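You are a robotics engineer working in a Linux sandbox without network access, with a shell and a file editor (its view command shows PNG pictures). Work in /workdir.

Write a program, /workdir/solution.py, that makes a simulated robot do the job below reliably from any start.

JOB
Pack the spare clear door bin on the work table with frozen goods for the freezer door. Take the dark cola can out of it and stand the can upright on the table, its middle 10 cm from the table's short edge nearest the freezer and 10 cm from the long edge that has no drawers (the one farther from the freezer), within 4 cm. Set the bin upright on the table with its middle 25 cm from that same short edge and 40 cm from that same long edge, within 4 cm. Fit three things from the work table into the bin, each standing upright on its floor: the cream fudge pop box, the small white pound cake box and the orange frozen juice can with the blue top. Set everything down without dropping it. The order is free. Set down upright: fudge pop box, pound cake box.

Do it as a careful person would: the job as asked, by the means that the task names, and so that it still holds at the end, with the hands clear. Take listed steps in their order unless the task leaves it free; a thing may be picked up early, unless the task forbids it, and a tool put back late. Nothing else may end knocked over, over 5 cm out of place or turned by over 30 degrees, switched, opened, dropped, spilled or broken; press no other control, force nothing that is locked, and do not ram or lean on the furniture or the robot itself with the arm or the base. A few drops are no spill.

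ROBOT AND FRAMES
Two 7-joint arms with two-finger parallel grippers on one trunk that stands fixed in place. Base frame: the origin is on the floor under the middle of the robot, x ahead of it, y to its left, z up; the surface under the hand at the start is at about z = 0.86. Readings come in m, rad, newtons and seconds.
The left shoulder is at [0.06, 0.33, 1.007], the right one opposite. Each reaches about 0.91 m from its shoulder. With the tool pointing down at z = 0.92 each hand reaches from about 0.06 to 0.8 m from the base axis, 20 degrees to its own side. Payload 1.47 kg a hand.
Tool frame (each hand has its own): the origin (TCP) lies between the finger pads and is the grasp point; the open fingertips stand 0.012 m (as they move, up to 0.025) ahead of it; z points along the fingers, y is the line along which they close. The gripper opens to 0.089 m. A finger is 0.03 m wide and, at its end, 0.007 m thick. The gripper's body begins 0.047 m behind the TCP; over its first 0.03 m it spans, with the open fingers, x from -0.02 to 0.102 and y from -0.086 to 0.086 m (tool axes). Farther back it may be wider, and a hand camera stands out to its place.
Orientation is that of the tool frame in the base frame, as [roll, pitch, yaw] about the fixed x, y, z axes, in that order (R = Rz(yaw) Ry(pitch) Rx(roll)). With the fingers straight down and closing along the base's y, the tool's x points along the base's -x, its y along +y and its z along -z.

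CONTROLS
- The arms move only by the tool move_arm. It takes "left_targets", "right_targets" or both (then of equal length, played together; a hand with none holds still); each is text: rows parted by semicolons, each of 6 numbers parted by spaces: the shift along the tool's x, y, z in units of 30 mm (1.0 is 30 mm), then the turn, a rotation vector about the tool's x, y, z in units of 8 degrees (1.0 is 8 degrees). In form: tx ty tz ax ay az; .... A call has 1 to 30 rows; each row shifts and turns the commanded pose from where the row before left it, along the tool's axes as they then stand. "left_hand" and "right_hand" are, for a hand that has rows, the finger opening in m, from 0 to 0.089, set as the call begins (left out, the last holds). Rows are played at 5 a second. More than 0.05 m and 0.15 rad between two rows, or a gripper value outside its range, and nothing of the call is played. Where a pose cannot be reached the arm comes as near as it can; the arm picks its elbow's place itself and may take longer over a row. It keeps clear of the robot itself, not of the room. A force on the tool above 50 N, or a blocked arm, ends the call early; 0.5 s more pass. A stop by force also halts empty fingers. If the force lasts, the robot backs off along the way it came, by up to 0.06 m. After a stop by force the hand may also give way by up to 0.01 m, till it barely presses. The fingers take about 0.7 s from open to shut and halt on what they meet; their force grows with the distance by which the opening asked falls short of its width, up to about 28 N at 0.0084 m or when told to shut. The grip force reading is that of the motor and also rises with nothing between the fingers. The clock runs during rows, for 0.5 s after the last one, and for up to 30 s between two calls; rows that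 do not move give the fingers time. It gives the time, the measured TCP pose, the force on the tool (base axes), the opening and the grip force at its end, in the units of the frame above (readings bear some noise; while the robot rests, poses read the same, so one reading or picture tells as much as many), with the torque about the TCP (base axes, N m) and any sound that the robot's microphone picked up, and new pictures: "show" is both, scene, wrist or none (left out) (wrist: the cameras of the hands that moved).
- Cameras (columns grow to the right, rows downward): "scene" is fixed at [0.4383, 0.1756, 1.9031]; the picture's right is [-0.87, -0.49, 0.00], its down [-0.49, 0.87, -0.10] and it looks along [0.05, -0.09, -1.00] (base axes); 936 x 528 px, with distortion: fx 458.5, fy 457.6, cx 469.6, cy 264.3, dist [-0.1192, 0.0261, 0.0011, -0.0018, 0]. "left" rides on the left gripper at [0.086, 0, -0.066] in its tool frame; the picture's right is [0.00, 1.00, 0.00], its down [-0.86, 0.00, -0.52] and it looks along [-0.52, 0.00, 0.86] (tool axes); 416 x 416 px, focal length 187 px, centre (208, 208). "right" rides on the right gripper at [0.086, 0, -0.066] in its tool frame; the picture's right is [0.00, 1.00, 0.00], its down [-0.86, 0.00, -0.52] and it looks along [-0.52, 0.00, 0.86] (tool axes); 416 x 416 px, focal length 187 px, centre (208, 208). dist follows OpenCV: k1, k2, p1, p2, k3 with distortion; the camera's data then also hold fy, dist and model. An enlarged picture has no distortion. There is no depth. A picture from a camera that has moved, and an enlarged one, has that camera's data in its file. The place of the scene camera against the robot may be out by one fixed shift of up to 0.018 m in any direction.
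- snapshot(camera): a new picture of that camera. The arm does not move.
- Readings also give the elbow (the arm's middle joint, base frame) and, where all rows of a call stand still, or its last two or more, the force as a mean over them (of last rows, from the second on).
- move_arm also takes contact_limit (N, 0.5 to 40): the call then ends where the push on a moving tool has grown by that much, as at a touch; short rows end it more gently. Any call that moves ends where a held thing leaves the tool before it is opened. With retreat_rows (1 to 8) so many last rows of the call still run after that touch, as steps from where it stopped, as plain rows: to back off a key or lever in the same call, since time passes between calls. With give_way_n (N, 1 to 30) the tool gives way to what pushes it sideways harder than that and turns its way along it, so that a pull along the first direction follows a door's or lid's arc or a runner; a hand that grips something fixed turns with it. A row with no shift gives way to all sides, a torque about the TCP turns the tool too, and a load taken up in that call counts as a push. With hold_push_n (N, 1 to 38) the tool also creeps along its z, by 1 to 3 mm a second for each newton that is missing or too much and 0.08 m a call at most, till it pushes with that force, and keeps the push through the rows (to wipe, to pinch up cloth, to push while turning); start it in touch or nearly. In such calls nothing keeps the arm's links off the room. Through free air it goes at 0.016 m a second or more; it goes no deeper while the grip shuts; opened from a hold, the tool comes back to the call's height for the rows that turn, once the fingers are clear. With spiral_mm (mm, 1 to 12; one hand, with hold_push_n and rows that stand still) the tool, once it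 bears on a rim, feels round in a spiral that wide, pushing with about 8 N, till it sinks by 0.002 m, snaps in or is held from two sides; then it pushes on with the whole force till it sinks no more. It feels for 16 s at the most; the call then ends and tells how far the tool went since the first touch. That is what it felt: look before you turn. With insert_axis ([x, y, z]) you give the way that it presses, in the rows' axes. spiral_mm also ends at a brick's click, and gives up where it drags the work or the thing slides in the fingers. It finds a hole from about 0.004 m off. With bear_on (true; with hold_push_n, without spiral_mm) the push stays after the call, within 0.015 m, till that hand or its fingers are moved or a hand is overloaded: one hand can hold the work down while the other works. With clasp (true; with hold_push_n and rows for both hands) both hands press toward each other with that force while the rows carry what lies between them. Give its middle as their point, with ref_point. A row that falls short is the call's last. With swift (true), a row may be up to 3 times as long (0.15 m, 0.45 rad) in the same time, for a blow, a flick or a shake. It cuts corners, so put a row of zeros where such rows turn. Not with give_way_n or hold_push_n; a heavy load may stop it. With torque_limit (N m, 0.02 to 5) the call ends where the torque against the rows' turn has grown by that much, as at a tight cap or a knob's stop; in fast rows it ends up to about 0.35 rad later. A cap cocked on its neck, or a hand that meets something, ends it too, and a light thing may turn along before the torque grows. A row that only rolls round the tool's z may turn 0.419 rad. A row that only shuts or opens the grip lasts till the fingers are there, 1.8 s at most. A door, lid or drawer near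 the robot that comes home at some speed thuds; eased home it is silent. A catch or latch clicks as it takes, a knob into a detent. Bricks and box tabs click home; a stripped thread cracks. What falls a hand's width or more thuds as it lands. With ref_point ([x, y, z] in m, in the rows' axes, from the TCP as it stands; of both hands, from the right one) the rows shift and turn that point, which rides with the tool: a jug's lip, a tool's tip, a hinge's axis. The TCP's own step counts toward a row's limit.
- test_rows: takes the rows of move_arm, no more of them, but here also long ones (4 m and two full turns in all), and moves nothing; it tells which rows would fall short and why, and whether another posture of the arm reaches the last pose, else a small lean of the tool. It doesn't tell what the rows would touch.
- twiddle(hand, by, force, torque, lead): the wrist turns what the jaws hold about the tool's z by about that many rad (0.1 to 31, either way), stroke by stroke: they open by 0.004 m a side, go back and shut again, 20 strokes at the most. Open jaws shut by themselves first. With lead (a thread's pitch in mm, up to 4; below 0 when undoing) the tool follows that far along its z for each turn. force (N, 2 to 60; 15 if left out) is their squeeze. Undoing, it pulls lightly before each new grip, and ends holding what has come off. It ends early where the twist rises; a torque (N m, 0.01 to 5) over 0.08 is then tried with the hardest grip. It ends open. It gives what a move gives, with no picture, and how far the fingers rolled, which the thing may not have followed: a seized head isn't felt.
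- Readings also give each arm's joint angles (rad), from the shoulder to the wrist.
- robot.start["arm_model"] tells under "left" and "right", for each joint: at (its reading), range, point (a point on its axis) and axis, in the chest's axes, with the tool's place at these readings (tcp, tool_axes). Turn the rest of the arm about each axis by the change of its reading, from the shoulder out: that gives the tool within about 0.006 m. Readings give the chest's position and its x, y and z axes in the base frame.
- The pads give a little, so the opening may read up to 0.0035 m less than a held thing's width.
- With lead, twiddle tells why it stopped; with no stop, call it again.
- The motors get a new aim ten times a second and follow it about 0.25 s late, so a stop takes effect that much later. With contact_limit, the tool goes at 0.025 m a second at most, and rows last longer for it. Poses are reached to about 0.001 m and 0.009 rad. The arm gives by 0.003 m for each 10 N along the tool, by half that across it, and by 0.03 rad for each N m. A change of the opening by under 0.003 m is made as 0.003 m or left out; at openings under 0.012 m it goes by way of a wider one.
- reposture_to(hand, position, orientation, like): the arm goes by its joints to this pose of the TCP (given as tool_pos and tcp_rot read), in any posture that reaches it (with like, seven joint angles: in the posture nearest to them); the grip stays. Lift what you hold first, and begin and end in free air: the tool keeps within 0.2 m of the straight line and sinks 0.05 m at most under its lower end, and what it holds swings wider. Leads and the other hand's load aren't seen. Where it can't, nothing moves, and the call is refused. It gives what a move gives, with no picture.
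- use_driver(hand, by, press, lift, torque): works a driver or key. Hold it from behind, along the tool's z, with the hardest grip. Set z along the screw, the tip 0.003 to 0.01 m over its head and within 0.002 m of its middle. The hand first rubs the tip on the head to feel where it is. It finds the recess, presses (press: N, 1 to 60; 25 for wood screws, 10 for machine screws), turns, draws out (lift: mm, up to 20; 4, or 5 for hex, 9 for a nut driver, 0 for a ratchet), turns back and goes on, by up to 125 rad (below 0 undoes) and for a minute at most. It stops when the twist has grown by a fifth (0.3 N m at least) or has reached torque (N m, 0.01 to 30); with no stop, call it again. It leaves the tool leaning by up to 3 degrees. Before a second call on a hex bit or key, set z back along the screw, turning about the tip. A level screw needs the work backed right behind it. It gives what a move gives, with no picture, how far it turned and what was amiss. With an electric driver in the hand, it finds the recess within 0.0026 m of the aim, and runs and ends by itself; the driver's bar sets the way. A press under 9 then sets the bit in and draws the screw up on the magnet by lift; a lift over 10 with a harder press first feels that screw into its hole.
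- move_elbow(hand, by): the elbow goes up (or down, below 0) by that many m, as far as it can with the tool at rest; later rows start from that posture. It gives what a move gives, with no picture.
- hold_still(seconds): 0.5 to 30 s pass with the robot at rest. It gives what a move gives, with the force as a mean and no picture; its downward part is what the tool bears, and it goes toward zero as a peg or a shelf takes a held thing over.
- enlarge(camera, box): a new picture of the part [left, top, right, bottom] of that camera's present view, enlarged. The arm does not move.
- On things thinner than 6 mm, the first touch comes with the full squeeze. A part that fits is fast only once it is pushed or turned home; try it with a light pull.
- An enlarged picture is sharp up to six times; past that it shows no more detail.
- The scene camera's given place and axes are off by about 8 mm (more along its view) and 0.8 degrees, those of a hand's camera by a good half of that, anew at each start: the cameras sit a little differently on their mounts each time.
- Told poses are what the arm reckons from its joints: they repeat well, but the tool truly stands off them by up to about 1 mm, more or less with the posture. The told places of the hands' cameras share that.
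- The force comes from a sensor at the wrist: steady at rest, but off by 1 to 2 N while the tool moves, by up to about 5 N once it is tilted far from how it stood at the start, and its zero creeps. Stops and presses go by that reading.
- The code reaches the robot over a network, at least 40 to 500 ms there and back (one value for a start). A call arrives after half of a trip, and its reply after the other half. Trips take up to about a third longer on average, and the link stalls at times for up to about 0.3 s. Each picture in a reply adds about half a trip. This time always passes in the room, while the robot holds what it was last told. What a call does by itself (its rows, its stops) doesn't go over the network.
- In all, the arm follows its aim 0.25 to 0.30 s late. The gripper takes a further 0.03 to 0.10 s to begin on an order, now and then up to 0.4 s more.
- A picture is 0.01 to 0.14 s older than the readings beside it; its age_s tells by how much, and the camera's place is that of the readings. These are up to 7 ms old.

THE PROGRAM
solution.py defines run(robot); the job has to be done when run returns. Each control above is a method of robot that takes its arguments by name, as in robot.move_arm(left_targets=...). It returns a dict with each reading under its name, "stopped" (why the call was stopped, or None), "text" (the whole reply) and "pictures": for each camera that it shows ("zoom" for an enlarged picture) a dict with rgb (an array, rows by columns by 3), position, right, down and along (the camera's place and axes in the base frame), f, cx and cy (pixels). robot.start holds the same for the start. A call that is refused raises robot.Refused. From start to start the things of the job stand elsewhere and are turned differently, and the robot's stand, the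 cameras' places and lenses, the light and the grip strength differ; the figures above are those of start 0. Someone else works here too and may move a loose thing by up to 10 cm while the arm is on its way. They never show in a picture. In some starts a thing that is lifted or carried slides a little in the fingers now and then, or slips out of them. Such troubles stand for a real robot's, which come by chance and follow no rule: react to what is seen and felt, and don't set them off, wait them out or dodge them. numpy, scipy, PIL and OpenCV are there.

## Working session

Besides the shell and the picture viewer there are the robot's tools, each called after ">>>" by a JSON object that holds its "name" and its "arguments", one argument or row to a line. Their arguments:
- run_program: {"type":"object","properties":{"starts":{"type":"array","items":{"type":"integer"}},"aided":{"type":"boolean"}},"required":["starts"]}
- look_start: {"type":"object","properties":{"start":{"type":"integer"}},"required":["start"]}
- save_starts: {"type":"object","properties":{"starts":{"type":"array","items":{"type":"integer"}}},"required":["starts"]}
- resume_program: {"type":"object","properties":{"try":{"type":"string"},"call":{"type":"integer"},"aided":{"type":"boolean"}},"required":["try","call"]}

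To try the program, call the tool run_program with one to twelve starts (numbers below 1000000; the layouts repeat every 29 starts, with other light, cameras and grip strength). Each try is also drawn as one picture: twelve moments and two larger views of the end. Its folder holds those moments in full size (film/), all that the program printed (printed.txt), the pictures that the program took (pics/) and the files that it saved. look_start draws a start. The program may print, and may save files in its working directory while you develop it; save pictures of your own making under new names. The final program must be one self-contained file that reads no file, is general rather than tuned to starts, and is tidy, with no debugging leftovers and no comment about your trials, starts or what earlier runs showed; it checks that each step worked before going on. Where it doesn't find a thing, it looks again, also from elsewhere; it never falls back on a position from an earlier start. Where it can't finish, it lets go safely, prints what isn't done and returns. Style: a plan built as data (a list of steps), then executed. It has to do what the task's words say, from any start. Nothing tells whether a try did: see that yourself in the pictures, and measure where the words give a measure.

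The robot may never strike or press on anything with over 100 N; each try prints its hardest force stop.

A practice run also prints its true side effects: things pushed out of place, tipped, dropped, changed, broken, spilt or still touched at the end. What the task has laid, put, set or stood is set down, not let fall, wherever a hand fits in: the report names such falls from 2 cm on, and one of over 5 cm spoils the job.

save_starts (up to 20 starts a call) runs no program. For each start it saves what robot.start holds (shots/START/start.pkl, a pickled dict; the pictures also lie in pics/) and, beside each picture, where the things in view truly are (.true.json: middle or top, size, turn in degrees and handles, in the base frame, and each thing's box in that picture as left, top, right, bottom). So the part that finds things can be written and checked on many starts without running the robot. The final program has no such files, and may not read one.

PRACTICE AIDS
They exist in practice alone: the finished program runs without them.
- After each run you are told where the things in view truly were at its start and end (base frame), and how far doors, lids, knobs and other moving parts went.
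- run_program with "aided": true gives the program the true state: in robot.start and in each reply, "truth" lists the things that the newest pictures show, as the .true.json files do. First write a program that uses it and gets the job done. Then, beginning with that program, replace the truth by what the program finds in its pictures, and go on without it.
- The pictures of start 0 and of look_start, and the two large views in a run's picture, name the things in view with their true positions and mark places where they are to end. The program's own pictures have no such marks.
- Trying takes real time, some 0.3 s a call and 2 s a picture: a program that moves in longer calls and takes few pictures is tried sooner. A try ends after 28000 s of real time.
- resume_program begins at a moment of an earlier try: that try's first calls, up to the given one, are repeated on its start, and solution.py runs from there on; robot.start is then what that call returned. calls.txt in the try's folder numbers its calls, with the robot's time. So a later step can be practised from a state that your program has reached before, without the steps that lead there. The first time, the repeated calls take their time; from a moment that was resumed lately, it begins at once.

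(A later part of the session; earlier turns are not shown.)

```bash
cd /workdir && cat src/50_bench.py src/60_plan.py
```

```text
# --------------------------------------------------------------------- bench

FREEZER_HEIGHT = 2.0


class Relief:
    """A height map of the table and what stands on it, to tell how much room a move leaves."""
    PITCH = 0.002
    MARGINS = (0.002, 0.004, 0.008, 0.014, 0.022)
    CORNER = np.array(SEARCH_AREA)[:, 0]

    def __init__(self, ground, solids):
        heights = np.zeros_like(ground)
        for solid in sorted(solids, key=lambda points: points[:, 2].max()):
            cells = ((solid[:, :2] - self.CORNER) / self.PITCH)[:, ::-1]
            cv2.fillConvexPoly(heights, cv2.convexHull(cells.round().astype(np.int32)), solid[:, 2].max())
        heights, self.grown = np.maximum(heights, ground), []
        for margin in self.MARGINS:
            disc = cv2.getStructuringElement(cv2.MORPH_ELLIPSE, (2 * round(margin / self.PITCH) + 1,) * 2)
            self.grown.append(cv2.dilate(heights, disc) + margin)

    def room(self, points):
        """The widest of the margins that all points keep."""
        points = points.reshape(-1, 3)
        cells = ((points[:, :2] - self.CORNER) / self.PITCH).round().astype(int)
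        cells = np.ravel_multi_index(cells.T, self.grown[0].shape, mode='clip')
        for margin, heights in zip(self.MARGINS[::-1], self.grown[::-1]):
            close = points[:, 2] <= heights.take(cells)
            if not close.any():
                return margin
            points, cells = points[close], cells[close]
        return 0.0

    def room_along(self, waypoints, points):
        """The room left by points that ride with the tool."""
        poses = trace(waypoints, 0.015, 0.1)
        return self.room(points @ tool_axes(poses).transpose(0, 2, 1) + poses[:, None, :3])


class Bench:
    """What is known of the table and the things on it."""

    def __init__(self):
        self.things = make_things()
        self.bin = self.things['bin']
        self.corner = self.width = self.ground = None

    def others(self, thing):
        return [other for other in self.things.values() if other is not thing and other.place is not None]

    def opaque(self, but=None):
        return [other for other in self.others(but) if other is not self.bin]

    def find_table(self, views, pitch=0.003):
        """Find the near corner on the side away from the freezer, and the table's width."""
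        best = 0
        for yaw in np.linspace(-0.12, 0.12, 17):
            axes = turn(yaw * UP)
            grid = level_grid(SEARCH_AREA, TABLE_Z, pitch)
            wood = level_map(views, 'bare', grid @ axes.T)
            onward, leftward = (ndimage.gaussian_filter1d(wood.mean(axis), 1.5, order=1) for axis in (1, 0))
            sharpness = onward.max() + leftward.max() - leftward.min()
            if sharpness > best:
                best, self.corner = sharpness, frame(axes @ grid[onward.argmax(), leftward.argmax()], axes)
                self.width = (leftward.argmin() - leftward.argmax()) * pitch

    def inland(self, points):
        """How far points lie inside the table's edges."""
        x, y, _ = np.moveaxis(inward(self.corner, points), -1, 0)
        return np.minimum(x, np.minimum(y, self.width - y))

    def from_freezer(self, points):
        """How far points are from the freezer, which stands behind the table's other near corner."""
        if self.corner is None:
            return np.full(points.shape[:-1], np.inf)
        x, y, _ = np.moveaxis(inward(self.corner, points), -1, 0)
        return np.hypot(np.maximum(x + 0.07, 0), np.maximum(self.width + 0.05 - y, 0))

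    def in_bin(self, position):
        return self.bin.place is not None and self.bin.offset(*inward(self.bin.place, position)[:2]) < 0

    def settled(self, thing, place):
        """A place, brought to rest on the table or on the bin's floor."""
        level = TABLE_Z + Bin.FLOOR * (thing is not self.bin and self.in_bin(place[:3, 3]))
        return frame([*place[:2, 3], level + thing.rest_height(place[2, :3])], place[:3, :3])

    def locate(self, thing, views, within=None):
        """Look for a thing, within a distance of its last place or anywhere; tell whether it was found."""
        solids = self.opaque(thing)

        def vacant(points):
            free = self.inland(points) > 0
            for other in solids if thing is not self.bin else ():
                free &= other.distance(inward(other.place, points + 0.03 * UP)) > 0.015
            return free

        area = SEARCH_AREA if within is None else thing.place[:2, 3:] + [-within, within]
        candidates = guesses(thing, views, area, vacant)
        top = max([score for score, _ in candidates], default=1)
        places = [place for score, place in candidates if score > 0.45 * top]
        best, found = 0, None
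        for place in places if thing.place is None else [thing.place] + places:
            place, support, count = fit(thing, views, self.settled(thing, place), blockers=solids)
            merit = support * count / (count + 8)
            unmoved = thing.place is not None and np.linalg.norm((place - thing.place)[:3, 3]) < 0.005
            if merit > max(best, thing.least_support * (0.7 if unmoved else 1)):
                best, found = merit + 0.02, place
        if found is not None:
            thing.move_to(found)
            self.tell_top(thing, views)
        return found is not None

    def refit(self, thing, views):
        """Check that a thing is where it is thought to be, and sharpen its place."""
        place, support, count = fit(thing, views, self.settled(thing, thing.place), blockers=self.opaque(thing))
        confirmed = support * count / (count + 8) > thing.least_support
        if confirmed:
            thing.place = place
        return confirmed

    def locate_held(self, thing, views, tool, opening):
        """See whether a held thing has swung or sunk in the fingers."""
        held, shape, best = np.linalg.inv(tool) @ thing.place, thing.pinched(tool, opening), 0.2
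        for swing, sag in product((0, 0.15, -0.15, 0.35, -0.35, 0.6, -0.6), (0, 0.012)):
            start = frame(-sag * UP) @ tool @ frame(axes=turn([0, swing, 0])) @ held
            place, support, _ = fit(shape, views, start, IN_FINGERS, tool[:3, :3], self.opaque(thing))
            if support > best + 0.06:
                best, thing.place = support, place
            if best > 1.5 * thing.least_support:
                break

    def tell_top(self, thing, views):
        """Make the frame of a lying carton point to its top, which bears print while its bottom is plain."""
        if isinstance(thing, Carton) and not thing.upright:
            top, bottom = (print_on_end(thing, views, end, self.opaque(thing)) for end in (1, -1))
            if top < bottom:
                thing.place = turned(thing.place, PI * UP)

    def gaps(self, thing, place):
        """For each other thing, how far it is from this one at a given place."""
        points = outward(place, thing.skin)
        return {other: other.distance(inward(other.place, points)).min() for other in self.others(thing)}

    def relief(self, without=None, also=()):
        return Relief(self.ground, [solid for thing in self.others(without) for solid in thing.solids()] + list(also))

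    def map_clutter(self, views, pitch=0.008):
        """Chart the heights of everything else, by carving away the space that the views see through."""
        ballots = []
        for view in views:
            mask = view.open_view.copy()
            for thing in self.others(None):
                view.paint(mask, outward(thing.place, thing.corners), 0, margin=3)
            empty = ndimage.grey_opening(ndimage.grey_closing(view.cues['empty'], 3), 13)
            pixels = lattice(*map(np.arange, mask.shape))[..., ::-1]
            on_table = self.inland(view.on_level(pixels, TABLE_Z)) > 0.01
            ballots.append(np.dstack([mask * on_table * (1 - empty), mask * empty]))
        ground = level_grid(SEARCH_AREA, TABLE_Z, pitch)
        heights, solid = np.full(ground.shape[:2], TABLE_Z, np.float32), False
        gaps = 9 * (self.inland(ground) < 0.01)
        for z in np.arange(0.005, 0.3, 0.015):
            votes = sum(view.read(ballot, view.project(ground + z * UP)) for view, ballot in zip(views, ballots))
            ayes, noes = np.moveaxis(votes, -1, 0)
            solid = np.where(ayes + noes > 0.9, ayes > 3 * noes, solid)
            gaps += ~solid
            heights[solid & (gaps < 4)] = TABLE_Z + z + 0.015
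        heights = cv2.morphologyEx(heights, cv2.MORPH_OPEN, np.ones((3, 3)))
        heights[self.from_freezer(ground) < 0.05] = FREEZER_HEIGHT
        self.ground = ndimage.zoom(heights, pitch / Relief.PITCH, order=0)


# ------------------------------------------------------------------ planning

HEIGHTS = np.array([0.03, 0.06, 0.1, 0.13, 0.16, 0.2, 0.26])
DETOURS = lattice(np.arange(0.3, 0.71, 0.1), np.arange(-0.3, 0.51, 0.16)).reshape(-1, 2)


@dataclass
class Goal:
    """Where a thing is to rest: the point under it, its yaw if that matters, and which way up.

    It comes down off to one side by lead, and moves across at lead_height, so
    that it meets no rim on its way into a tight place.
    """
    foot: np.ndarray
    yaw: float = None
    up: np.ndarray = field(default_factory=UP.copy)
    lead: np.ndarray = field(default_factory=lambda: np.zeros(3))
    lead_height: float = 0.015
    most_tilt: float = 1.0

    def place(self, thing):
        return frame(self.foot + thing.rest_height(UP) * UP, turn((self.yaw or 0) * UP))

    def landings(self, thing, held):
        """The hand poses that put the thing here; held is the thing's frame in the tool's."""
        up = held[:3, :3] @ self.up
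        poses = np.array([[0, 0, 0, 0, np.arctan2(-up[0], -up[2])]])
        yaws = ALL_YAWS
        if self.yaw is not None:
            yaws = self.yaw - heading(tool_axes(poses[0]) @ held[:3, 0]) + np.arange(0, 6.28, thing.symmetry)
        poses = poses + np.outer(yaws, [0, 0, 0, 1, 0])
        poses[:, :3] = self.foot + thing.rest_height(self.up) * UP - tool_axes(poses) @ held[:3, 3]
        return poses

    def descent(self, landing, height):
        """The waypoints from a height down to a little above the landing."""
        aside = landing + np.r_[self.lead, 0, 0]
        return [raised(aside, height), raised(aside, self.lead_height),
                raised(landing, self.lead_height), raised(landing, 0.015)]


@dataclass(eq=False)
class Hold:
    """A way to hold a thing, and what it costs."""
    arm: Arm
    grip: np.ndarray
    hover: np.ndarray
    width: float
    held: np.ndarray
    cost: float = 0.0
    room: float = None
    taken: bool = False
    inertia: float = 0.05  # the cost of each radian by which the hand turns on its way

    @property
    def opening(self):
        return min(self.width + 0.036, OPEN)


@dataclass
class Transfer:
    """A hold, the goal that it serves, the hand's pose there and the waypoints to above that."""
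    hold: Hold
    goal: Goal
    landing: np.ndarray
    way: list


def find_route(arm, start, end, points, relief):
    """The shortest waypoints from one hand pose to another that keep points of the tool clear, or None."""
    def level(pose, z):
        return np.r_[pose[:2], max(z, pose[2]), pose[3:]]

    def length(way):
        return np.linalg.norm(np.diff(way, axis=0)[:, :3] * [1, 1, 1.3], axis=1).sum() + 0.02 * len(way)

    ways = [[start, end]]
    for z in min(start[2], end[2]) + HEIGHTS:
        up, over = level(start, z), level(end, z)
        ways += [[start, up, end], [start, over, end], [start, up, over, end]]
        for place in DETOURS:
            via = np.r_[place, z, (start[3:] + end[3:]) / 2]
            ways += [[start, via, end], [start, up, via, over, end]]
    ways.sort(key=length)
    at_ends = max(0.002, min(relief.room_along([pose], points) for pose in (start, end)))
    for wanted in sorted({at_ends, min(at_ends, 0.008)}, reverse=True):
        for way in ways:
            if all(relief.room_along(way, some) >= wanted for some in (points[::7], points)) and arm.reaches(way):
                return way[1:]
    return None


def clear_above(arm, pose, points, relief):
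    """The lowest pose above a given one that has the best room within the arm's reach, and that room."""
    poses = np.array([raised(pose, height) for height in np.arange(0, 0.2, 0.0085)])
    rooms = np.array([relief.room_along([pose], points) for pose in poses])
    rooms *= np.cumprod(arm.postures(poses)[1] > 0)
    return poses[rooms.argmax()], rooms.max()


def find_holds(thing, up, arms):
    """The holds within reach from which a thing can be put down with a given direction up."""
    grips = list(thing.grips(up))
    if not grips:
        return []
    top, holds = outward(thing.place, thing.corners)[:, 2].max(), []
    for arm in arms:
        poses = arm.unwound(np.array([pose for pose, _, _ in grips]))
        hovers = np.array([backed(pose, 0.06 * abs(pose[4])) for pose in poses])
        hovers[:, 2] = top + 0.05
        slacks = np.minimum(arm.postures(poses)[1], arm.postures(hovers)[1])
        holds += [Hold(arm, pose, hover, width, np.linalg.inv(tool_frame(pose)) @ thing.place,
                       cost + arm.strain(pose) + 0.8 * max(0.3 - slack, 0))
                  for pose, hover, slack, (_, width, cost) in zip(poses, hovers, slacks, grips) if slack > 0.03]
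    return holds


def within_reach(options, batch=300):
    """Those of the options (cost, hold, goal, landing) that land within reach, also from a little above."""
    for first in range(0, len(options), batch):
        some = options[first:first + batch]
        landings = np.array([option[3] for option in some])
        slacks = {arm: np.minimum(arm.postures(landings)[1], arm.postures(raised(landings, 0.08))[1])
                  for arm in {option[1].arm for option in some}}
        yield from (option for k, option in enumerate(some) if slacks[option[1].arm][k] > 0.03)


def find_transfer(thing, holds, goals, reliefs, patience=12):
    """The cheapest way found to bring a thing to one of the goals, or None.

    reliefs tells for each arm what it has to keep clear of, the thing itself left out.
    """
    options = [(hold.cost + hold.arm.strain(landing) + hold.inertia * abs(landing[3] - hold.grip[3]) + 0.02 * rank,
                hold, goal, landing)
               for hold, (rank, goal) in product(holds, enumerate(goals))
               for landing in hold.arm.unwound(goal.landings(thing, hold.held))
               if abs(landing[4]) <= goal.most_tilt + 0.1 * hold.taken]
    best, least = None, np.inf
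    for cost, hold, goal, landing in within_reach(sorted(options, key=lambda option: option[0])):
        arm, relief = hold.arm, reliefs[hold.arm]
        if cost + 0.1 >= least or patience == 0:
            break
        if hold.room is None:
            closing = np.vstack([gripper_points(gap) for gap in np.linspace(hold.width, hold.opening, 3)])
            hold.room = min(relief.room_along([hold.hover, hold.grip], gripper_points(hold.opening)),
                            relief.room_along([hold.grip], closing))
        descent = goal.descent(landing, 0.1) + [landing]
        room = hold.room and relief.room_along(descent, gripper_points(hold.width + RELEASE))
        if not room or (cost := cost + 0.0011 / hold.room + 0.0008 / room) >= least:
            continue
        points = np.vstack([gripper_points(hold.width), outward(hold.held, thing.skin)])
        (start, at_start), (end, at_end) = (clear_above(arm, pose, points, relief)
                                            for pose in (hold.grip, goal.descent(landing, 0)[0]))
        headroom = min(at_start, at_end)
        way = headroom >= (0.002 if hold.taken else 0.008) and find_route(arm, start, end, points, relief)
        patience -= 1
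        if way and (cost := cost + 30 * (Relief.MARGINS[-1] - headroom)) < least:
            best, least = Transfer(hold, goal, landing, [start] + way), cost
    return best
```

```bash
cd /workdir && cat src/70_work.py src/80_job.py
```

```text
# ------------------------------------------------------------------- working

SURVEY = {'left': np.array([(0.48, 0.22, 1.22, 1.5 * PI, -0.25), (0.58, 0.30, 1.22, PI, -0.6),
                            (0.36, 0.33, 1.22, PI, -0.45), (0.46, 0.42, 1.22, 0.5 * PI, -0.25)]),
          'right': np.array([(0.42, -0.06, 1.20, 0.5 * PI, -0.2), (0.55, -0.10, 1.24, PI, -0.6),
                             (0.36, -0.12, 1.22, PI, -0.45), (0.44, -0.22, 1.22, 1.5 * PI, -0.25)])}
# Out of the other arm's way, with the camera on the middle of the table.
REST = {'left': np.array([0.5, 0.48, 1.22, 1.5 * PI, 0.25]), 'right': np.array([0.44, -0.32, 1.22, 0.5 * PI, 0.25])}


class NoWay(Setback):
    """No hand can move a thing as it now lies."""


class Worker:
    """Moves things about the table with either hand, checking each move by sight and touch."""

    def __init__(self, robot):
        self.bench = Bench()
        self.arms = [Arm(robot, side, self.bench.from_freezer) for side in REST]
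        self.cameras = {arm: Camera(arm) for arm in self.arms}
        self.refused, self.reserved = robot.Refused, []

    def partner(self, arm):
        return self.arms[1 - self.arms.index(arm)]

    def relief(self, arm, without=None):
        """What an arm has to keep clear of, with the other one at rest."""
        partner = self.partner(arm)
        return self.bench.relief(without, [solid + UP for solid in partner.outline(REST[partner.side])])

    # ---- moving with empty hands

    def get_ready(self):
        """Bring both arms, high over the table, into the elbow-up posture."""
        for arm in self.arms:
            arm.raise_elbow()
            start = arm.aim[:3, 3]
            ends = np.linspace(start, [max(start[0], 0.38), start[1], 1.2], 7)[1:]
            arm.play([frame(end, arm.aim[:3, :3]) for end in ends], OPEN)
            arm.swing_to(np.array([0.4, arm.outside * 0.33, 1.22, PI, 0]))

    def travel(self, arm, pose, opening=OPEN):
        way = find_route(arm, arm.pose, arm.unwound(pose), gripper_points(OPEN), self.relief(arm))
        if way is None:
            raise Setback(f'{arm.side} arm: no clear way')
        arm.go(*way, opening=opening)

    def rest(self, arm):
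        if np.abs(arm.pose - REST[arm.side]).max() > 0.02:
            self.travel(arm, REST[arm.side])

    def withdraw(self, arm):
        """Draw the opened fingers up, out from among the things, and open them wide."""
        tops = [outward(thing.place, thing.corners)[:, 2].max() for thing in self.bench.others(None)]
        pose = arm.pose
        for lean in (0, 0.3, 0.7):
            end = backed(pose, lean * 0.1)
            end[2] = max(pose[2], max(tops) + 0.05)
            if arm.reaches([pose, end]):
                break
        arm.glide([end], step=0.02)
        arm.set_fingers(OPEN)

    # ---- seeing

    def survey(self):
        """Views from all over the table, for each hand's camera."""
        views = {arm: [] for arm in self.arms}
        for arm in self.arms:
            if self.bench.ground is not None:
                self.rest(self.partner(arm))
                self.travel(arm, SURVEY[arm.side][0])
            for pose in (*SURVEY[arm.side], REST[arm.side]):
                arm.swing_to(pose)
                views[arm].append(self.cameras[arm].look())
        return views

    def take_stock(self):
        """Look the table over and find everything; the first time, also calibrate the cameras."""
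        views = self.survey()
        if self.bench.corner is None:
            for arm, mount in calibrate(views).items():
                self.cameras[arm].mount = mount
        views = sum(views.values(), [])
        self.bench.find_table(views)
        for thing in self.bench.things.values():
            if not self.bench.locate(thing, views):
                thing.place = None
        self.bench.map_clutter(views)

    def inspect(self):
        """With the hands clear, confirm where each thing stands; failing that, take stock."""
        for arm in self.arms:
            self.rest(arm)
        views = [camera.look() for camera in self.cameras.values()]
        packed = np.vstack([outward(thing.place, thing.corners) for thing in self.bench.others(None)])
        views += [camera.look_closely(packed) for camera in self.cameras.values()]
        if not all(self.bench.refit(thing, views) for thing in self.bench.others(None)):
            self.take_stock()
        return True

    def search(self, thing, views):
        """Look for a thing near its last place, if need be again with both cameras wide."""
        return (self.bench.locate(thing, views, within=0.14) or
                self.bench.locate(thing, [camera.look() for camera in self.cameras.values()], within=0.14))

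    def find_again(self, thing, views):
        """Find a thing near its last place; if it is not there, or has fallen over, take stock."""
        up = thing.place[2, :3]
        if not self.search(thing, views) or thing.place[2, :3] @ up < 0.9:
            self.take_stock()
            raise Setback(f'the {thing.name} was not as expected')

    def look_twice(self, arm, points):
        """Views of some points from the working hand and, enlarged, from the resting one."""
        views = [self.cameras[arm].look(), self.cameras[self.partner(arm)].look_closely(points)]
        views[1].hide_hand(arm.tool, arm.opening)
        return views

    def look_at_load(self, thing, hold, into_bin):
        """See how the thing now sits in the fingers and, if it is bound for the bin, where that stands."""
        arm, bin_ = hold.arm, self.bench.bin
        tool = arm.tool
        points = outward(tool @ hold.held, thing.corners)
        if into_bin:
            points = np.vstack([points, outward(bin_.place, bin_.corners)])
        views = self.look_twice(arm, points)
        thing.place = tool @ hold.held
        self.bench.locate_held(thing, views, tool, arm.opening)
        hold.held = np.linalg.inv(tool) @ thing.place
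        if into_bin and not (self.bench.refit(bin_, views) or self.search(bin_, views)):
            raise Setback(f'the {bin_.name} was not as expected')

    # ---- choosing

    def free_spots(self, thing):
        """Places on the table where a thing can wait, handy to the arm that is nearer to the bin."""
        bin_at, now_at = self.bench.bin.place[:3, 3], thing.place[:3, 3]
        shoulder = min((arm.shoulder for arm in self.arms), key=lambda at: np.linalg.norm(at - bin_at))
        relief, radius = self.bench.relief(thing, self.reserved), np.linalg.norm(thing.half)
        spots = level_grid(SEARCH_AREA, TABLE_Z, 0.03).reshape(-1, 3)
        spots = spots[self.bench.inland(spots) > radius]
        awkward = np.maximum(abs(np.linalg.norm((spots - shoulder)[:, :2], axis=1) - 0.4) - 0.07, 0)
        spots = spots[(np.linalg.norm(spots - now_at, axis=1) + 4 * awkward).argsort()]
        disc = np.vstack([ring(share * radius, 0.025) for share in (0.3, 0.6, 1)])
        return list(islice((spot for spot in spots if relief.room(spot + disc) >= 0.022), 0, 60, 4))

    def choose(self, thing, goals, hold=None):
        """A transfer to one of the goals or else to a free spot, with the hold given or a new one."""
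        arms = [hold.arm] if hold else self.arms
        reliefs = {arm: self.relief(arm, thing) for arm in arms}
        for up in (UP, thing.resting_side):
            holds = [hold] if hold else find_holds(thing, up, arms)
            waits = ([Goal(spot, up=up)] for spot in self.free_spots(thing))
            for options in chain([goals] if up is UP else [], waits):
                transfer = find_transfer(thing, holds, options, reliefs)
                if transfer:
                    return transfer
        raise NoWay(f'no way was found to move the {thing.name}')

    # ---- handling

    def bring(self, thing, goals):
        """Move a thing to a goal, or else to a free spot from which that is easier.

        goals() gives the goals as things then stand, and may give none.
        """
        hold = self.approach(thing, goals)
        try:
            self.take(thing, hold)
            self.deliver(thing, hold, goals)
        finally:
            self.let_go(thing, hold)

    def approach(self, thing, goals):
        """Bring a hand over the thing and see it from there; return the hold that it is to take."""
        for _ in range(4):
            hold, planned = self.choose(thing, goals()).hold, thing.place
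            arm = hold.arm
            self.rest(self.partner(arm))
            self.travel(arm, hold.hover, hold.opening)
            self.find_again(thing, self.look_twice(arm, outward(thing.place, thing.corners)))
            if np.abs(outward(thing.place, thing.corners) - outward(planned, thing.corners)).max() < 0.007:
                grip = arm.unwound(hand_pose(thing.place @ np.linalg.inv(hold.held)))
                return replace(hold, grip=grip, hover=hold.hover + grip - hold.grip, room=1.0)
        raise Setback(f'the {thing.name} does not stay in place')

    def take(self, thing, hold):
        arm = hold.arm
        arm.go(hold.hover)
        if arm.feel_to(hold.grip, 5):
            raise Setback(f'the hand met something on its way to the {thing.name}')
        arm.squeeze(thing.bites(hold.width))
        if not arm.holds(hold.width):
            raise Setback(f'the fingers missed the {thing.name}')
        hold.taken = True

    def deliver(self, thing, hold, goals, tries=6):
        """Carry the held thing over a goal, look, and lower it until it stands."""
        arm, seen = hold.arm, False
        for attempt in range(tries):
            wanted = goals() if attempt < tries - 2 else []
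            hold.grip = arm.pose
            transfer = self.choose(thing, wanted, hold)
            into_bin = self.bench.in_bin(transfer.goal.foot) and thing is not self.bench.bin
            if seen and np.abs((transfer.way[-1] - arm.pose) * [1, 1, 0.3, 0.1, 0.1]).max() < 0.012:
                if self.lower(thing, transfer):
                    return
            else:
                arm.go(transfer.way[0], step=0.015)
                arm.go(*transfer.way[1:], step=0.025)
            if not arm.holds(hold.width):
                raise Setback(f'the {thing.name} slipped out of the fingers')
            self.look_at_load(thing, hold, into_bin)
            seen, hold.inertia = True, 0.5
        raise Setback(f'the {thing.name} could not be set down')

    def lower(self, thing, transfer):
        """Feel the way down until the thing stands; if something is in the way, go back up."""
        arm, landing = transfer.hold.arm, transfer.landing
        above, *descent = transfer.goal.descent(landing, max(arm.pose[2], transfer.way[-1][2]) - landing[2])
        arm.go(above, step=0.015)
        free = not any(arm.feel_to(waypoint, 3) for waypoint in descent)
        if free and arm.feel_to(raised(landing, -0.012), 2, step=0.002):
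            return True
        if arm.holds(transfer.hold.width):
            arm.go(raised(arm.pose, above[2] - arm.pose[2]), step=0.02)
        return False

    def let_go(self, thing, hold):
        """Open the hand, with the thing borne by what is under it; withdraw and see how things stand."""
        arm, bench = hold.arm, self.bench
        place = arm.tool @ hold.held
        gripping = arm.holds(hold.width)
        height = outward(place, thing.corners)[:, 2].min() - TABLE_Z
        if gripping and height > 0.02:
            arm.feel_to(raised(arm.pose, -height - 0.01), 2)
        if gripping or height > 0.02:
            thing.place = bench.settled(thing, levelled(arm.tool @ hold.held, thing.side_up(place)))
        arm.set_fingers(max(arm.opening, hold.width + RELEASE + 0.01 * (thing is bench.bin)))
        self.withdraw(arm)
        views = self.look_twice(arm, np.vstack([outward(one.place, one.corners) for one in (thing, bench.bin)]))
        if not (gripping and bench.refit(thing, views)):
            self.find_again(thing, views)
        if thing is not bench.bin and bench.in_bin(thing.place[:3, 3]):
            for other in bench.others(thing):
                if bench.in_bin(other.place[:3, 3]):
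                    bench.refit(other, views)


# ----------------------------------------------------------------------- job

@dataclass
class OnTable:
    """Stand a thing at given distances from the table's near short edge and from its drawerless long edge."""
    key: str
    distances: tuple
    gap = 0.008
    wording = 'stand the {} at its place on the table'

    def goals(self, bench):
        thing, yaw = bench.things[self.key], None
        if thing.symmetry:
            yaw = heading(bench.corner[:3, 0]) + PI * (thing.place[:3, 0] @ bench.corner[:3, 0] < 0)
        return [Goal(outward(bench.corner, np.array([*self.distances, 0])), yaw)]

    def done(self, bench, slack):
        thing = bench.things[self.key]
        return thing.upright and np.linalg.norm((thing.place[:3, 3] - self.goals(bench)[0].foot)[:2]) < 0.02


@dataclass
class InBin:
    """Stand a thing on the bin's floor, its long side along the bin.

    along: its place along the bin.  share: how much of the free depth before
    the back wall, or before the things named in behind, it leaves at its back.
    play: how far off it may end, across and along the bin.
    """
    key: str
    along: tuple
    share: float
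    play: tuple
    lead: float
    lead_height: float = 0.015
    behind: tuple = ()
    gap = 0.0
    wording = 'stand the {} in the bin'

    def across(self, bench):
        back, front = Bin.INNER_WALLS
        for thing in (bench.things[key] for key in self.behind):
            if thing.place is not None and bench.in_bin(thing.place[:3, 3]):
                back = max(back, inward(bench.bin.place, outward(thing.place, thing.corners))[:, 0].max())
        depth = bench.things[self.key].size[1]
        return back + depth / 2 + self.share * (front - back - depth)

    def goals(self, bench):
        place = bench.bin.place
        yaw = heading(place[:3, 1]) if bench.things[self.key].symmetry else None
        return [Goal(outward(place, np.array([self.across(bench), along, Bin.FLOOR])), yaw,
                     lead=self.lead * place[:3, 0], lead_height=self.lead_height, most_tilt=0.45)
                for along in self.along]

    def done(self, bench, slack):
        thing = bench.things[self.key]
        off = np.abs(inward(bench.bin.place, thing.place[:3, 3])[:2] - (self.across(bench), self.along[0]))
        return thing.upright and bench.in_bin(thing.place[:3, 3]) and (slack or (off < self.play).all())


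# The can and the cake go along the back wall, with room for a finger between them; the long box fills the front.
PLAN = [OnTable('cola', (0.10, 0.10)),
        OnTable('bin', (0.25, 0.40)),
        InBin('juice', along=(0.058,), share=-0.025, play=(0.0075, 0.012), lead=0.018),
        InBin('cake', along=(-0.054,), share=0.07, play=(0.011, 0.01), lead=0.012),
        InBin('fudge', along=(0.004, 0.008, 0, 0.012, -0.004), share=0.5, play=(0.03, 0.04), lead=0.005,
              lead_height=0.085, behind=('juice', 'cake'))]


MOST_MOVES = 20
MOST_SETBACKS = 4


def steps_left(bench):
    """The steps that are not done.  Once the last thing is in the bin, the places in it no longer matter."""
    def done(step, slack):
        return all(thing.place is not None for thing in (bench.things[step.key], bench.bin)) and step.done(bench, slack)
    return [step for step in PLAN if not done(step, done(PLAN[-1], True))]


def carry_out(step, worker):
    """Make one move toward a step: clear its goal, or move its thing, or else make room beside that."""
    bench = worker.bench
    thing = bench.things[step.key]
    if thing.place is None or bench.bin.place is None:
        worker.take_stock()
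    if thing.place is None or bench.bin.place is None:
        raise Setback(f'the {(thing if thing.place is None else bench.bin).name} was not found')
    worker.reserved = [outward(each.goals(bench)[0].place(other), other.corners) for each in PLAN
                       for other in [bench.things[each.key]] if other.place is not None]
    for other, gap in bench.gaps(thing, step.goals(bench)[0].place(thing)).items():
        if gap < step.gap and other is not bench.bin:
            worker.bring(other, list)
            return
    try:
        worker.bring(thing, lambda: step.goals(bench))
    except NoWay:
        gaps = {other: gap for other, gap in bench.gaps(thing, thing.place).items()
                if gap < 0.08 and not bench.in_bin(other.place[:3, 3])}
        if not gaps:
            raise
        worker.bring(min(gaps, key=gaps.get), list)


def execute(worker):
    """Work at the first open step until an inspection finds none left, or all that are left keep failing."""
    setbacks = Counter()
    for _ in range(MOST_MOVES):
        left = [step for step in steps_left(worker.bench) if setbacks[step.key] < MOST_SETBACKS]
        try:
            if left:
                carry_out(left[0], worker)
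            elif steps_left(worker.bench) or worker.inspect() and not steps_left(worker.bench):
                return
        except (Setback, worker.refused) as setback:
            print(f'Setback: {setback}')
            setbacks.update(step.key for step in left[:1])


def run(robot):
    worker = Worker(robot)
    try:
        worker.get_ready()
        worker.take_stock()
        execute(worker)
        for arm in worker.arms:
            worker.rest(arm)
    except (Setback, robot.Refused) as setback:
        print(f'Stopped: {setback}')
    for step in steps_left(worker.bench):
        print(f'Not done: {step.wording.format(worker.bench.things[step.key].name)}')
```

```bash
cd /workdir && cat build.sh dev/hook.py dev/hook2.py dev/sub.py dev/load.py dev/show.py dev/odd.py; ls runs; ls dev; ls /tmp/*.py
```

```text
#!/bin/sh
cd /workdir
if [ "$1" = dev ]; then cat src/*.py dev/hook.py dev/hook2.py > solution.py; else cat src/*.py > solution.py; fi
python -c "import ast;ast.parse(open('solution.py').read())" && wc -l solution.py


# ---- development hooks
import pickle, traceback, time as _time
np.set_printoptions(suppress=True, linewidth=200, precision=1)
_N={'juice':'frozen juice can','cola':'drink can','fudge':'fudge pop box','cake':'pound cake box','bin':'door bin'}
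_L=[]; _T={}; _S={'n':0,'t':0,'w':None}; _V=[]
def _log(*a):
    open('log.txt','a').write('%3d %5.1f '%(_S['n'],_S['t'])+' '.join(str(x) for x in a)+'\n')
def _err(thing,place=None):
    place=thing.place if place is None else place
    key=[k for k,t in _S['w'].bench.things.items() if t is thing][0]
    if _N[key] not in _T or place is None: return '-'
    t=_T[_N[key]]; p=outward(place,np.array([0.002,0,0.048])) if key=='bin' else place[:3,3]
    dy=0
    if key=='bin': dy=wrap(heading(place[:3,0])+PI/2-np.radians(t['yaw']))
    elif key in('fudge','cake') and not t['tilt']: dy=wrap(heading(place[:3,0])-np.radians(t['yaw']),PI)
    return 'err %s tilt %.0f/%s'%(np.r_[(p-t['centre'])*1000,np.degrees(dy)],np.degrees(np.arccos(min(1,place[2,2]))),t['tilt'])
class _Proxy:
    def __init__(s,r):
        s._r=r; s.start=r.start; s.Refused=r.Refused
        for t in r.start.get('truth',[]): _T[t['name']]=t
    def __getattr__(s,n):
        f=getattr(s._r,n)
        def g(**k):
            r=f(**k); _S['n']+=1; _S['t']=r.get('t',_S['t'])
            if 'left_elbow' in r: open('joints.txt','a').write('%d %s '%(_S['n'],n)+' | '.join(str(np.round(np.r_[r[a+'_tool_pos'],r[a+'_elbow'],r[a+'_joint angles']],2).tolist()) for a in ('left','right'))+'\n')
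            for t in r.get('truth',[]) or []:
                o=_T.get(t['name'])
                if o and 'centre' in t and np.abs(np.subtract(o['centre'],t['centre'])[:2]).max()>0.004 and t.get('foot_top_z',[0])[0]<0.865: _log('   TRUTH',t['name'],o['centre'],o['yaw'],'->',t['centre'],t['yaw'],'tilt',t['tilt'])
                _T[t['name']]=t
            snd=[l for l in r.get('text','').split('\n') if 'sound' in l.lower() or 'hear' in l.lower()]
            if (r.get('stopped') and 'as much as was asked' not in r['stopped']) or snd: _log('   STOP',n,(r.get('stopped') or '')[:90],snd)
            return r
        return g
def _wrap(cls,name,after=None,before=None):
    f=getattr(cls,name)
    def g(self,*a,**k):
        if before: before(self,*a,**k)
        t0=_time.process_time()
        try: r=f(self,*a,**k)
        except Setback as e:
            if not getattr(e,'seen',0): _log('SETBACK in',name,e); e.seen=1
            raise
        _S['dt']=_time.process_time()-t0
        if after: after(self,r,*a,**k)
        return r
    setattr(cls,name,g)
_fit=fit
def fit(*a,**k):
    r=_fit(*a,**k); _S.setdefault('fits',[]).append('%.2f/%d'%r[1:]); return r
def _fits():
    f=_S.pop('fits',[]); return ' '.join(sorted(f,reverse=True)[:4])
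def _keep(tag,th,views,**k):
    _V.append(dict(n=_S['n'],tag=tag,name=th.name,views=[v.raw for v in views],truth=dict(_T),places={k:t.place for k,t in _S['w'].bench.things.items()},**k))
_vi=View.__init__
def _vinit(self,picture,tool,opening,mount,*a,**k):
    _vi(self,picture,tool,opening,mount,*a,**k); self.raw=[picture,tool,opening,mount]
_sm=View.set_mount
def _setm(self,m):
    _sm(self,m)
    if hasattr(self,'raw'): self.raw[3]=m
View.__init__=_vinit; View.set_mount=_setm
_run=run
def run(robot):
    _wi=Worker.__init__
    def wi(self,r): _wi(self,r); _S['w']=self
    Worker.__init__=wi
    try: _run(_Proxy(robot))
    except Exception: _log(traceback.format_exc()); print(traceback.format_exc()[-600:])
    finally: pickle.dump(_V,open('views.pkl','wb'))
_wrap(Bench,'locate',lambda s,r,th,v,**k:_log('locate',th.name,r,_err(th),_fits(),'%.1fs'%_S['dt']),lambda s,th,v,**k:_keep('locate',th,v,kw=k))
_wrap(Bench,'refit',lambda s,r,th,v:_log('refit',th.name,r,_err(th),_fits()),lambda s,th,v:_keep('refit',th,v))
_wrap(Bench,'tell_top',lambda s,r,th,v:isinstance(th,Carton) and not th.upright and _log('top',th.name,th.place[:3,2],print_on_end(th,v,1,s.opaque(th)),print_on_end(th,v,-1,s.opaque(th))))
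_wrap(Worker,'choose',lambda s,r,th,g,hold=None:_log('plan' if hold else 'PLAN',th.name,r.hold.arm.side,np.round(r.hold.grip,3).tolist(),'w',r.hold.width,'to',np.round(r.landing,3).tolist(),'GOAL' if any(r.goal is x for x in g) else 'spot','%.1fs'%_S['dt']))
_lt=Worker.look_twice
def _lt2(s,*a): _S['v']=_lt(s,*a); return _S['v']
Worker.look_twice=_lt2
def _load(s,r,th,hold,into):
    _keep('load',th,_S['v'],held=_S['held'],tool=hold.arm.tool)
    _log('load',th.name,'slid',(hold.held-_S['held'])[:3,3]*1000,'%.0f deg'%np.degrees(Rotation.from_matrix(hold.held[:3,:3]@_S['held'][:3,:3].T).as_rotvec()[1]),_err(th),_S.pop('lf',''),_fits(),'w %.4f %.1fN'%(hold.arm.opening,hold.arm.reading('grip_force')))
_wrap(Worker,'look_at_load',_load,lambda s,th,hold,into:_S.update(held=hold.held))
_wrap(Arm,'feel_to',lambda s,r,p,*a,**k:r and _log('   touch',(s.tool[:3,3]-p[:3])*1000,s.reading('ft_force')))
_wrap(Arm,'squeeze',lambda s,r,w:w[-1] and _log('   squeezed',s.opening,s.reading('grip_force')))
for _n in ('bring','take','deliver','travel','let_go','take_stock'): _wrap(Worker,_n)
def sub(p,a,b,n=1):
    p='/workdir/src/'+p+'.py' if '/' not in p else p
    s=open(p).read(); assert s.count(a)>=1,(p,a); s=s.replace(a,b) if n==0 else s.replace(a,b,n); open(p,'w').write(s)
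def between(p,a,b,new):
    p='/workdir/src/'+p+'.py' if '/' not in p else p
    s=open(p).read(); i=s.index(a); j=s.index(b,i) if b else len(s); open(p,'w').write(s[:i]+new+s[j:])
import pickle,glob,os,sys,time
exec(''.join(open(f).read() for f in sorted(glob.glob('/workdir/src/*.py'))))
np.set_printoptions(suppress=True,linewidth=170,precision=1)
NAMES={'juice':'frozen juice can','cola':'drink can','fudge':'fudge pop box','cake':'pound cake box','bin':'door bin'}
def survey(f):
    out,T=pickle.load(open(f,'rb'))
    c=f+'.mount'
    by={s:[View(o[1],o[2],o[3],np.zeros(6)) for o in out if o[0]==s] for s in ('left','right')}
    if not os.path.exists(c): pickle.dump(calibrate(by),open(c,'wb'))
    m=pickle.load(open(c,'rb'))
    return [View(o[1],o[2],o[3],m[o[0]]) for o in out],T,m
def err(key,place,t):
    c=np.array(t['centre']); p=place[:3,3].copy()
    if key=='bin': p=outward(place,np.array([0.002,0,0.048]))
    if key=='bin': dy=wrap(heading(place[:3,0])+PI/2-np.radians(t['yaw']))
    elif key in('fudge','cake') and not t['tilt']: dy=wrap(heading(place[:3,0])-np.radians(t['yaw']),PI)
    else: dy=0
    return np.r_[(p-c)*1000,np.degrees(dy)]
def draw(view,things,scale=1):
    im=np.clip(view.rgb-10,0,255).astype(np.uint8)[...,::-1].copy(); im=cv2.resize(im,None,fx=scale,fy=scale,interpolation=cv2.INTER_CUBIC)
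    for th,pl in things:
        seg,_=th.edges(view,pl)
        for a,b in ((view.project(outward(pl,seg))+.5)*scale-.5).clip(-3000,3000):
            b=a+(b-a)*.6; cv2.line(im,tuple((a*16).astype(int)),tuple((b*16).astype(int)),(0,200,0),1,cv2.LINE_AA,4)
    return im
def state(run,n,tag=None):
    from truth import load
    V=pickle.load(open('/workdir/runs/%s/views.pkl'%run,'rb'))
    class R: Refused=KeyError
    r=R(); r.start=load(int(run.split('start')[1])%29)[0]; w=Worker(r); b=w.bench
    first=[x for x in V if x['n']==V[0]['n']]; nxt=[x for x in V if x['n']>V[0]['n']]
    views=[View(*v) for v in first[0]['views']]; b.find_table(views)
    for k,p in (nxt[0] if nxt else first[-1])['places'].items(): b.things[k].place=p
    b.map_clutter(views)
    rec=[x for x in V if x['n']==n and tag in (None,x['tag'])][-1]
    for k,p in rec['places'].items(): b.things[k].place=p
    return w,rec
# usage: show.py run:n[:tag] ...   draws the model after the recorded step and the truth
exec(open('/workdir/dev/load.py').read())
rows=[]
for a in sys.argv[1:]:
    run,n,*tag=a.split(':'); V=pickle.load(open(glob.glob('runs/%s/views.pkl'%run)[0],'rb'))
    r=[r for r in V if r['n']==int(n) and (not tag or r['tag']==tag[0])][-1]
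    T=make_things(); k=[k for k,t in T.items() if t.name==r['name']][0]
    ims=[]
    for v in r['views'][:2]:
        v=View(*v); im=draw(v,[(T[k],r['places'][k])],400/v.rgb.shape[0]); ims.append(im[:400,:400])
    rows.append(np.hstack(ims))
cv2.imwrite('/tmp/show.png',np.hstack(rows))
import sys,glob,re
import numpy as np
for f in sorted(sum([glob.glob('/workdir/runs/%s/log.txt'%a) for a in sys.argv[1:]],[])):
    print('==',f[14:-8]); L=open(f).read().split('\n'); cur=''
    for i,l in enumerate(L):
        show=False
        if 'PLAN' in l: cur=l.split('PLAN ')[1][:5]
        m=re.search(r'err \[([^\]]*)\]',l)
        if m and np.abs(np.array(m[1].split(),float)).max()>4: show=True
        if 'SETBACK' in l or 'False' in l or 'Traceback' in l or 'Error' in l: show=True
        if 'STOP' in l and not 'squeezed' in ''.join(L[i+1:i+3]): show=True
        if 'TRUTH' in l:
            a,b=[np.array(eval(x)) for x in re.findall(r'\[[^\]]*\]',l)[:2]]
            if a[2]-b[2]<0.003 and np.abs(a-b).max()>0.006 and not 'refit' in L[i+1] or 'tilt 0' not in l: show=True
        if 'touch' in l:
            z=float(re.search(r'\[([^\]]*)\]',l)[1].split()[2])
            if not 7<z<17: show=True
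        if 'slid' in l:
            if np.abs(np.array(re.search(r'slid \[([^\]]*)\]',l)[1].split(),float)).max()>5 or abs(float(re.search(r'(-?\d+) deg',l)[1]))>3: show=True
        if show: print(re.sub(r' +',' ',l).replace('frozen juice can','juice').replace('pound cake box','cake').replace('fudge pop box','fudge').replace('door bin','bin')[:135])
003_start6
004_start0
005_start0
006_start7
007_start16
007_start20
007_start4
007_start6
009_start0
010_start1
010_start10
010_start16
010_start2
010_start26
010_start4
010_start5
010_start6
010_start7
011_start0
012_start0
013_start0
014_start0
015_start4
016_start0
017_start0
018_start1
018_start4
018_start5
018_start6
019_start5
020_start6
021_start6
022_start1
022_start2
022_start3
022_start4
022_start5
022_start7
023_start1
024_start10
024_start11
024_start12
024_start13
024_start14
024_start15
024_start8
024_start9
025_start16
025_start17
025_start18
025_start19
025_start20
025_start21
025_start22
026_start18
027_start18
028_start21
029_start21
030_start21
base.py
e1.py
e2.py
e3.py
e4.py
e5.py
e6.py
e7.py
geo.py
hook.py
hook2.py
kin.py
load.py
loads.py
odd.py
show.py
sub.py
util.py
view.py
/tmp/d.py
/tmp/p.py
/tmp/q.py
/tmp/s.py
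/tmp/t.py
/tmp/t2.py
/tmp/top.py
/tmp/v.py
```

```bash
cd /workdir && for d in runs/022* runs/023* runs/024* runs/025*; do echo "== $d"; grep -E "squeezed|load (pound|fudge)|STOP" $d/log.txt | sed -E 's/err \[[^]]*\]//; s/ +/ /g' | grep -v "load fudge" | awk '{s=$0; if (length(s)>60) s=substr(s,1,28) "..." substr(s,length(s)-16); printf "%s | ", s}'; echo; done
```

```text
== runs/022_start1
121 222.9 STOP move_arm stop...ose is now the [] | 121 222.9 squeezed 0.0629 7.4 | 125 229.4 load pound cake bo...0/0 w 0.0608 2.7N | 129 236.7 load pound cake bo...0/0 w 0.0608 2.4N | 148 273.9 squeezed 0.0481 10.2 | 
== runs/022_start2
 99 191.1 squeezed 0.0629 6.1 | 103 196.8 load pound cake bo...0/0 w 0.0625 4.5N | 121 233.4 squeezed 0.0477 10.4 | 
== runs/022_start3
100 198.3 squeezed 0.0628 5.5 | 104 205.8 load pound cake bo...1/0 w 0.0625 4.5N | 122 242.2 squeezed 0.048 8.7 | 
== runs/022_start4
 98 177.7 squeezed 0.0416 5.4 | 102 181.4 load pound cake bo.../41 w 0.0416 4.5N | 119 203.8 squeezed 0.042 5.3 | 124 210.9 load pound cake bo.../38 w 0.0420 4.4N | 142 236.0 squeezed 0.0636 6.2 | 146 242.8 load pound cake bo...0/1 w 0.0623 4.3N | 164 276.3 squeezed 0.0481 8.7 | 
== runs/022_start5
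 97 169.2 squeezed 0.0628 5.2 | 101 174.3 load pound cake bo.../27 w 0.0628 4.3N | 118 197.1 squeezed 0.0632 5.3 | 122 203.6 load pound cake bo...0/0 w 0.0624 4.2N | 141 240.2 squeezed 0.048 9.0 | 
== runs/022_start7
 99 173.9 squeezed 0.0623 6.2 | 103 181.0 load pound cake bo...0/0 w 0.0621 5.4N | 121 214.2 squeezed 0.0476 12.1 | 
== runs/023_start1

== runs/024_start10
131 232.7 squeezed 0.0629 5.2 | 135 240.0 load pound cake bo...1/1 w 0.0629 3.7N | 152 269.8 STOP move_arm stop...ose is now the [] | 154 272.1 squeezed 0.0473 8.9 | 
== runs/024_start11
106 178.0 STOP move_arm stop...ose is now the [] | 107 178.8 squeezed 0.0624 3.7 | 111 184.9 load pound cake bo...0/0 w 0.0620 2.7N | 131 215.6 squeezed 0.048 9.5 | 
== runs/024_start12
108 209.8 squeezed 0.0633 4.8 | 112 216.4 load pound cake bo...1/0 w 0.0627 4.3N | 132 255.5 squeezed 0.0477 9.5 | 
== runs/024_start13
106 182.7 squeezed 0.0631 5.4 | 110 189.6 load pound cake bo...0/0 w 0.0627 4.0N | 130 223.4 squeezed 0.0484 7.6 | 
== runs/024_start14
106 228.4 STOP move_arm stop...ose is now the [] | 107 229.6 squeezed 0.0627 4.9 | 111 236.9 load pound cake bo...0/0 w 0.0624 4.1N | 131 278.9 squeezed 0.0476 10.7 | 
== runs/024_start15
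107 186.2 squeezed 0.0416 5.8 | 111 191.0 load pound cake bo.../25 w 0.0416 5.5N | 115 193.8 load pound cake bo.../42 w 0.0416 5.2N | 137 223.2 STOP move_arm stop...ose is now the [] | 137 223.2 squeezed 0.0624 2.9 | 141 229.9 load pound cake bo...0/0 w 0.0621 2.5N | 160 261.3 squeezed 0.048 9.4 | 
== runs/024_start8
111 222.8 squeezed 0.0625 5.9 | 116 229.4 load pound cake bo.../23 w 0.0625 4.5N | 139 260.1 squeezed 0.0629 5.2 | 143 267.1 load pound cake bo...0/0 w 0.0625 4.0N | 163 305.1 squeezed 0.0477 9.5 | 
== runs/024_start9
107 186.3 squeezed 0.0624 5.8 | 111 193.2 load pound cake bo...0/1 w 0.0624 4.3N | 131 227.8 squeezed 0.0476 9.2 | 
== runs/025_start16
106 238.6 squeezed 0.0632 5.6 | 110 246.6 load pound cake bo...0/0 w 0.0628 4.5N | 130 291.3 squeezed 0.0476 9.8 | 
== runs/025_start17
107 196.1 squeezed 0.0625 5.7 | 111 203.3 load pound cake bo...0/0 w 0.0629 4.3N | 116 212.9 load pound cake bo...0/0 w 0.0629 4.4N | 136 252.1 squeezed 0.0477 9.7 | 
== runs/025_start18
105 230.1 squeezed 0.0636 4.8 | 109 237.2 load pound cake bo...0/0 w 0.0631 3.3N | 129 274.5 squeezed 0.048 7.3 | 
== runs/025_start19

== runs/025_start20
104 204.0 STOP move_arm stop...ose is now the [] | 105 205.6 squeezed 0.0623 5.6 | 107 208.9 STOP move_arm stop...ose is now the [] | 123 231.9 STOP move_arm stop...ose is now the [] | 124 233.9 STOP move_arm stop...ose is now the [] | 125 235.5 squeezed 0.0623 2.9 | 127 238.6 STOP move_arm stop...ose is now the [] | 143 262.7 STOP move_arm stop...ose is now the [] | 144 264.3 STOP move_arm stop...ose is now the [] | 145 265.4 squeezed 0.0623 2.2 | 149 272.4 load pound cake bo...0/0 w 0.0621 1.7N | 169 310.1 squeezed 0.0476 11.8 | 
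== runs/025_start21
101 184.1 STOP move_arm stop...ose is now the [] | 104 187.9 STOP move_arm stop...ose is now the [] | 105 188.8 squeezed 0.0611 2.3 | 107 191.6 STOP move_arm stop...ose is now the [] | 122 212.3 STOP move_arm stop...ose is now the [] | 125 215.4 squeezed 0.0611 2.8 | 126 217.1 STOP move_arm stop...ose is now the [] | 144 239.6 squeezed 0.0611 3.3 | 146 246.6 STOP move_arm stop...ose is now the [] | 207 365.6 squeezed 0.0477 12.1 | 250 423.6 squeezed 0.0477 11.2 | 292 476.5 squeezed 0.0477 11.7 | 334 528.3 squeezed 0.0477 11.8 | 374 584.6 squeezed 0.0477 12.1 | 416 636.4 squeezed 0.0477 12.4 | 458 688.0 squeezed 0.0477 12.2 | 500 740.3 squeezed 0.0477 12.0 | 542 792.5 squeezed 0.0477 11.8 | 583 845.3 squeezed 0.0477 11.9 | 625 897.3 squeezed 0.0477 11.8 | 667 950.7 squeezed 0.0477 11.6 | 709 1002.2 squeezed 0.0477 11.7 | 
== runs/025_start22
108 202.8 squeezed 0.0628 5.1 | 112 209.6 load pound cake bo...0/0 w 0.0628 4.2N | 132 246.9 squeezed 0.0475 10.1 | grep: runs/023_start1/log.txt: No such file or directory
```

```bash
cd /workdir && ls runs/030_start21 runs/029_start21; cat runs/030_start21/printed.txt runs/029_start21/printed.txt runs/028_start21/printed.txt; cat solution.py | tail -40
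```

```text
runs/029_start21:
calls.txt
film
film.png
printed.txt
solution.py

runs/030_start21:
calls.txt
film
film.png
printed.txt
solution.py
80 80.0/0.0 | 76.8 76.9/0.0 | 80 80.0/0.1 | 77.5 76.9/0.1 76.9/0.1 76.9/0.1 76.9/0.3 76.9/0.3 76.9/0.2 76.9/0.1
66.5 67.2/3.3 67.2/3.5 67.2/3.4 67.2/3.5 67.2/3.7 67.2/4.0 67.2/3.5
65.5 66.4/3.5 66.8/3.1 66.8/3.7 66.8/3.6 66.8/3.8 66.8/4.2 66.8/4.0
64.5 58.4/9.5! 65.1/1.5 64.9/2.1 64.9/1.6 64.9/1.9 64.9/1.8 64.9/1.7
63.5 61.9/3.4 62.4/3.7 62.4/4.3 62.4/3.6 62.4/4.0 62.4/3.8 62.4/3.3
62.5 63.2/3.4 63.2/3.0 63.2/2.6 63.2/3.1 63.2/2.8 63.2/3.5 63.2/3.2
61.5 62.8/3.9 62.8/4.1 62.8/3.7 62.8/4.4 62.8/4.3 62.8/3.8 62.8/4.4
60.5 60.5/4.4! 60.1/3.4 60.1/3.1 60.1/2.8 60.1/3.3 60.1/3.2 60.1/3.0
64.5 64.0/1.0 64.0/1.4 64.0/1.3 64.0/1.8 64.0/2.5 64.0/1.7 64.0/1.5
64.7(1.5s) 64.0/4.7 64.5/5.3 64.5/5.3
64.7(1.1s) 65.5/3.6 65.5/3.0 65.5/3.7
71.1(1.3s) 69.9/1.9 | 67.9(1.1s) 67.6/2.3 | 64.7(1.8s) 64.5/1.8! 64.9/9.4 65.1/2.2
71.1(1.1s) 71.6/0.1 | 67.9(1.1s) 66.4/1.9 | 64.7(1.5s) 65.9/8.4! 64.5/2.9 64.0/1.9
69(1.3s) 67.6/1.0 | 64(1.2s) 63.6/2.9 63.6/2.5 63.6/2.2
69(1.1s) 68.9/0.8 | 64(1.1s) 63.2/3.4 62.8/2.9 63.2/3.0
67(1.3s) 67.2/1.0 | 63.5(1.1s) 62.4/3.2 62.8/2.8 62.8/3.6
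70(1.1s) 69.9/0.6 | 63(1.6s) 62.8/3.3 62.8/3.5 62.8/3.1
63(1.1s) 64.0/2.2 64.0/3.2 64.0/3.1
66.2(1.5s) 66.8/1.8 | 63(1.3s) 61.9/3.1 61.9/3.5 61.9/4.0
0.0775 False [(0.0779, 0.0), (0.0779, 0.2), (0.0779, 0.0)]
0.0743 False [(0.0743, 0.3), (0.0743, 0.8), (0.0743, 1.4)]
0.0711 True [(0.0716, 2.1), (0.0712, 0.7), (0.0712, 0.8)]
0.0679 False [(0.0672, 2.2), (0.0672, 2.5), (0.0672, 2.5)]
0.0647 False [(0.0649, 4.0), (0.0649, 3.8), (0.0649, 4.5)]
0.0615 False [(0.0556, 10.2), (0.0611, 2.3), (0.0609, 2.7)]
False 0.0611 2.7 [-0.2, -0.5, -3.4] [([0.771, 0.565, 0.93], 1)]
False 0.0611 1.5 [0.5, -0.1, -4.0] [([0.772, 0.565, 0.927], 2)]
True 0.0611 2.8 [-0.2, -1.5, 2.4] [([0.774, 0.567, 0.922], 0)]
import numpy as np
def run(robot):
    z='0 0 0 0 0 0'; tiny='0.004 0 0 0 0 0'
    def f(r): return '%.1f/%.1f%s'%(r['left_gripper_width']*1000,r['left_grip_force'],'!' if r['stopped'] else '')
    for seq in ([80,76.8,80,77.5],[66.5],[65.5],[64.5],[63.5],[62.5],[61.5],[60.5],[64.5]):
        robot.move_arm(left_targets=z,left_hand=0.085); out=[]
        for a in seq:
            s=robot.move_arm(left_targets=tiny,left_hand=a/1000); out.append('%g %s'%(a,f(s)))
        print(' | '.join(out),*[f(robot.hold_still(seconds=0.5)) for _ in range(6)])
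    robot.move_arm(left_targets=z,left_hand=0.085)
```

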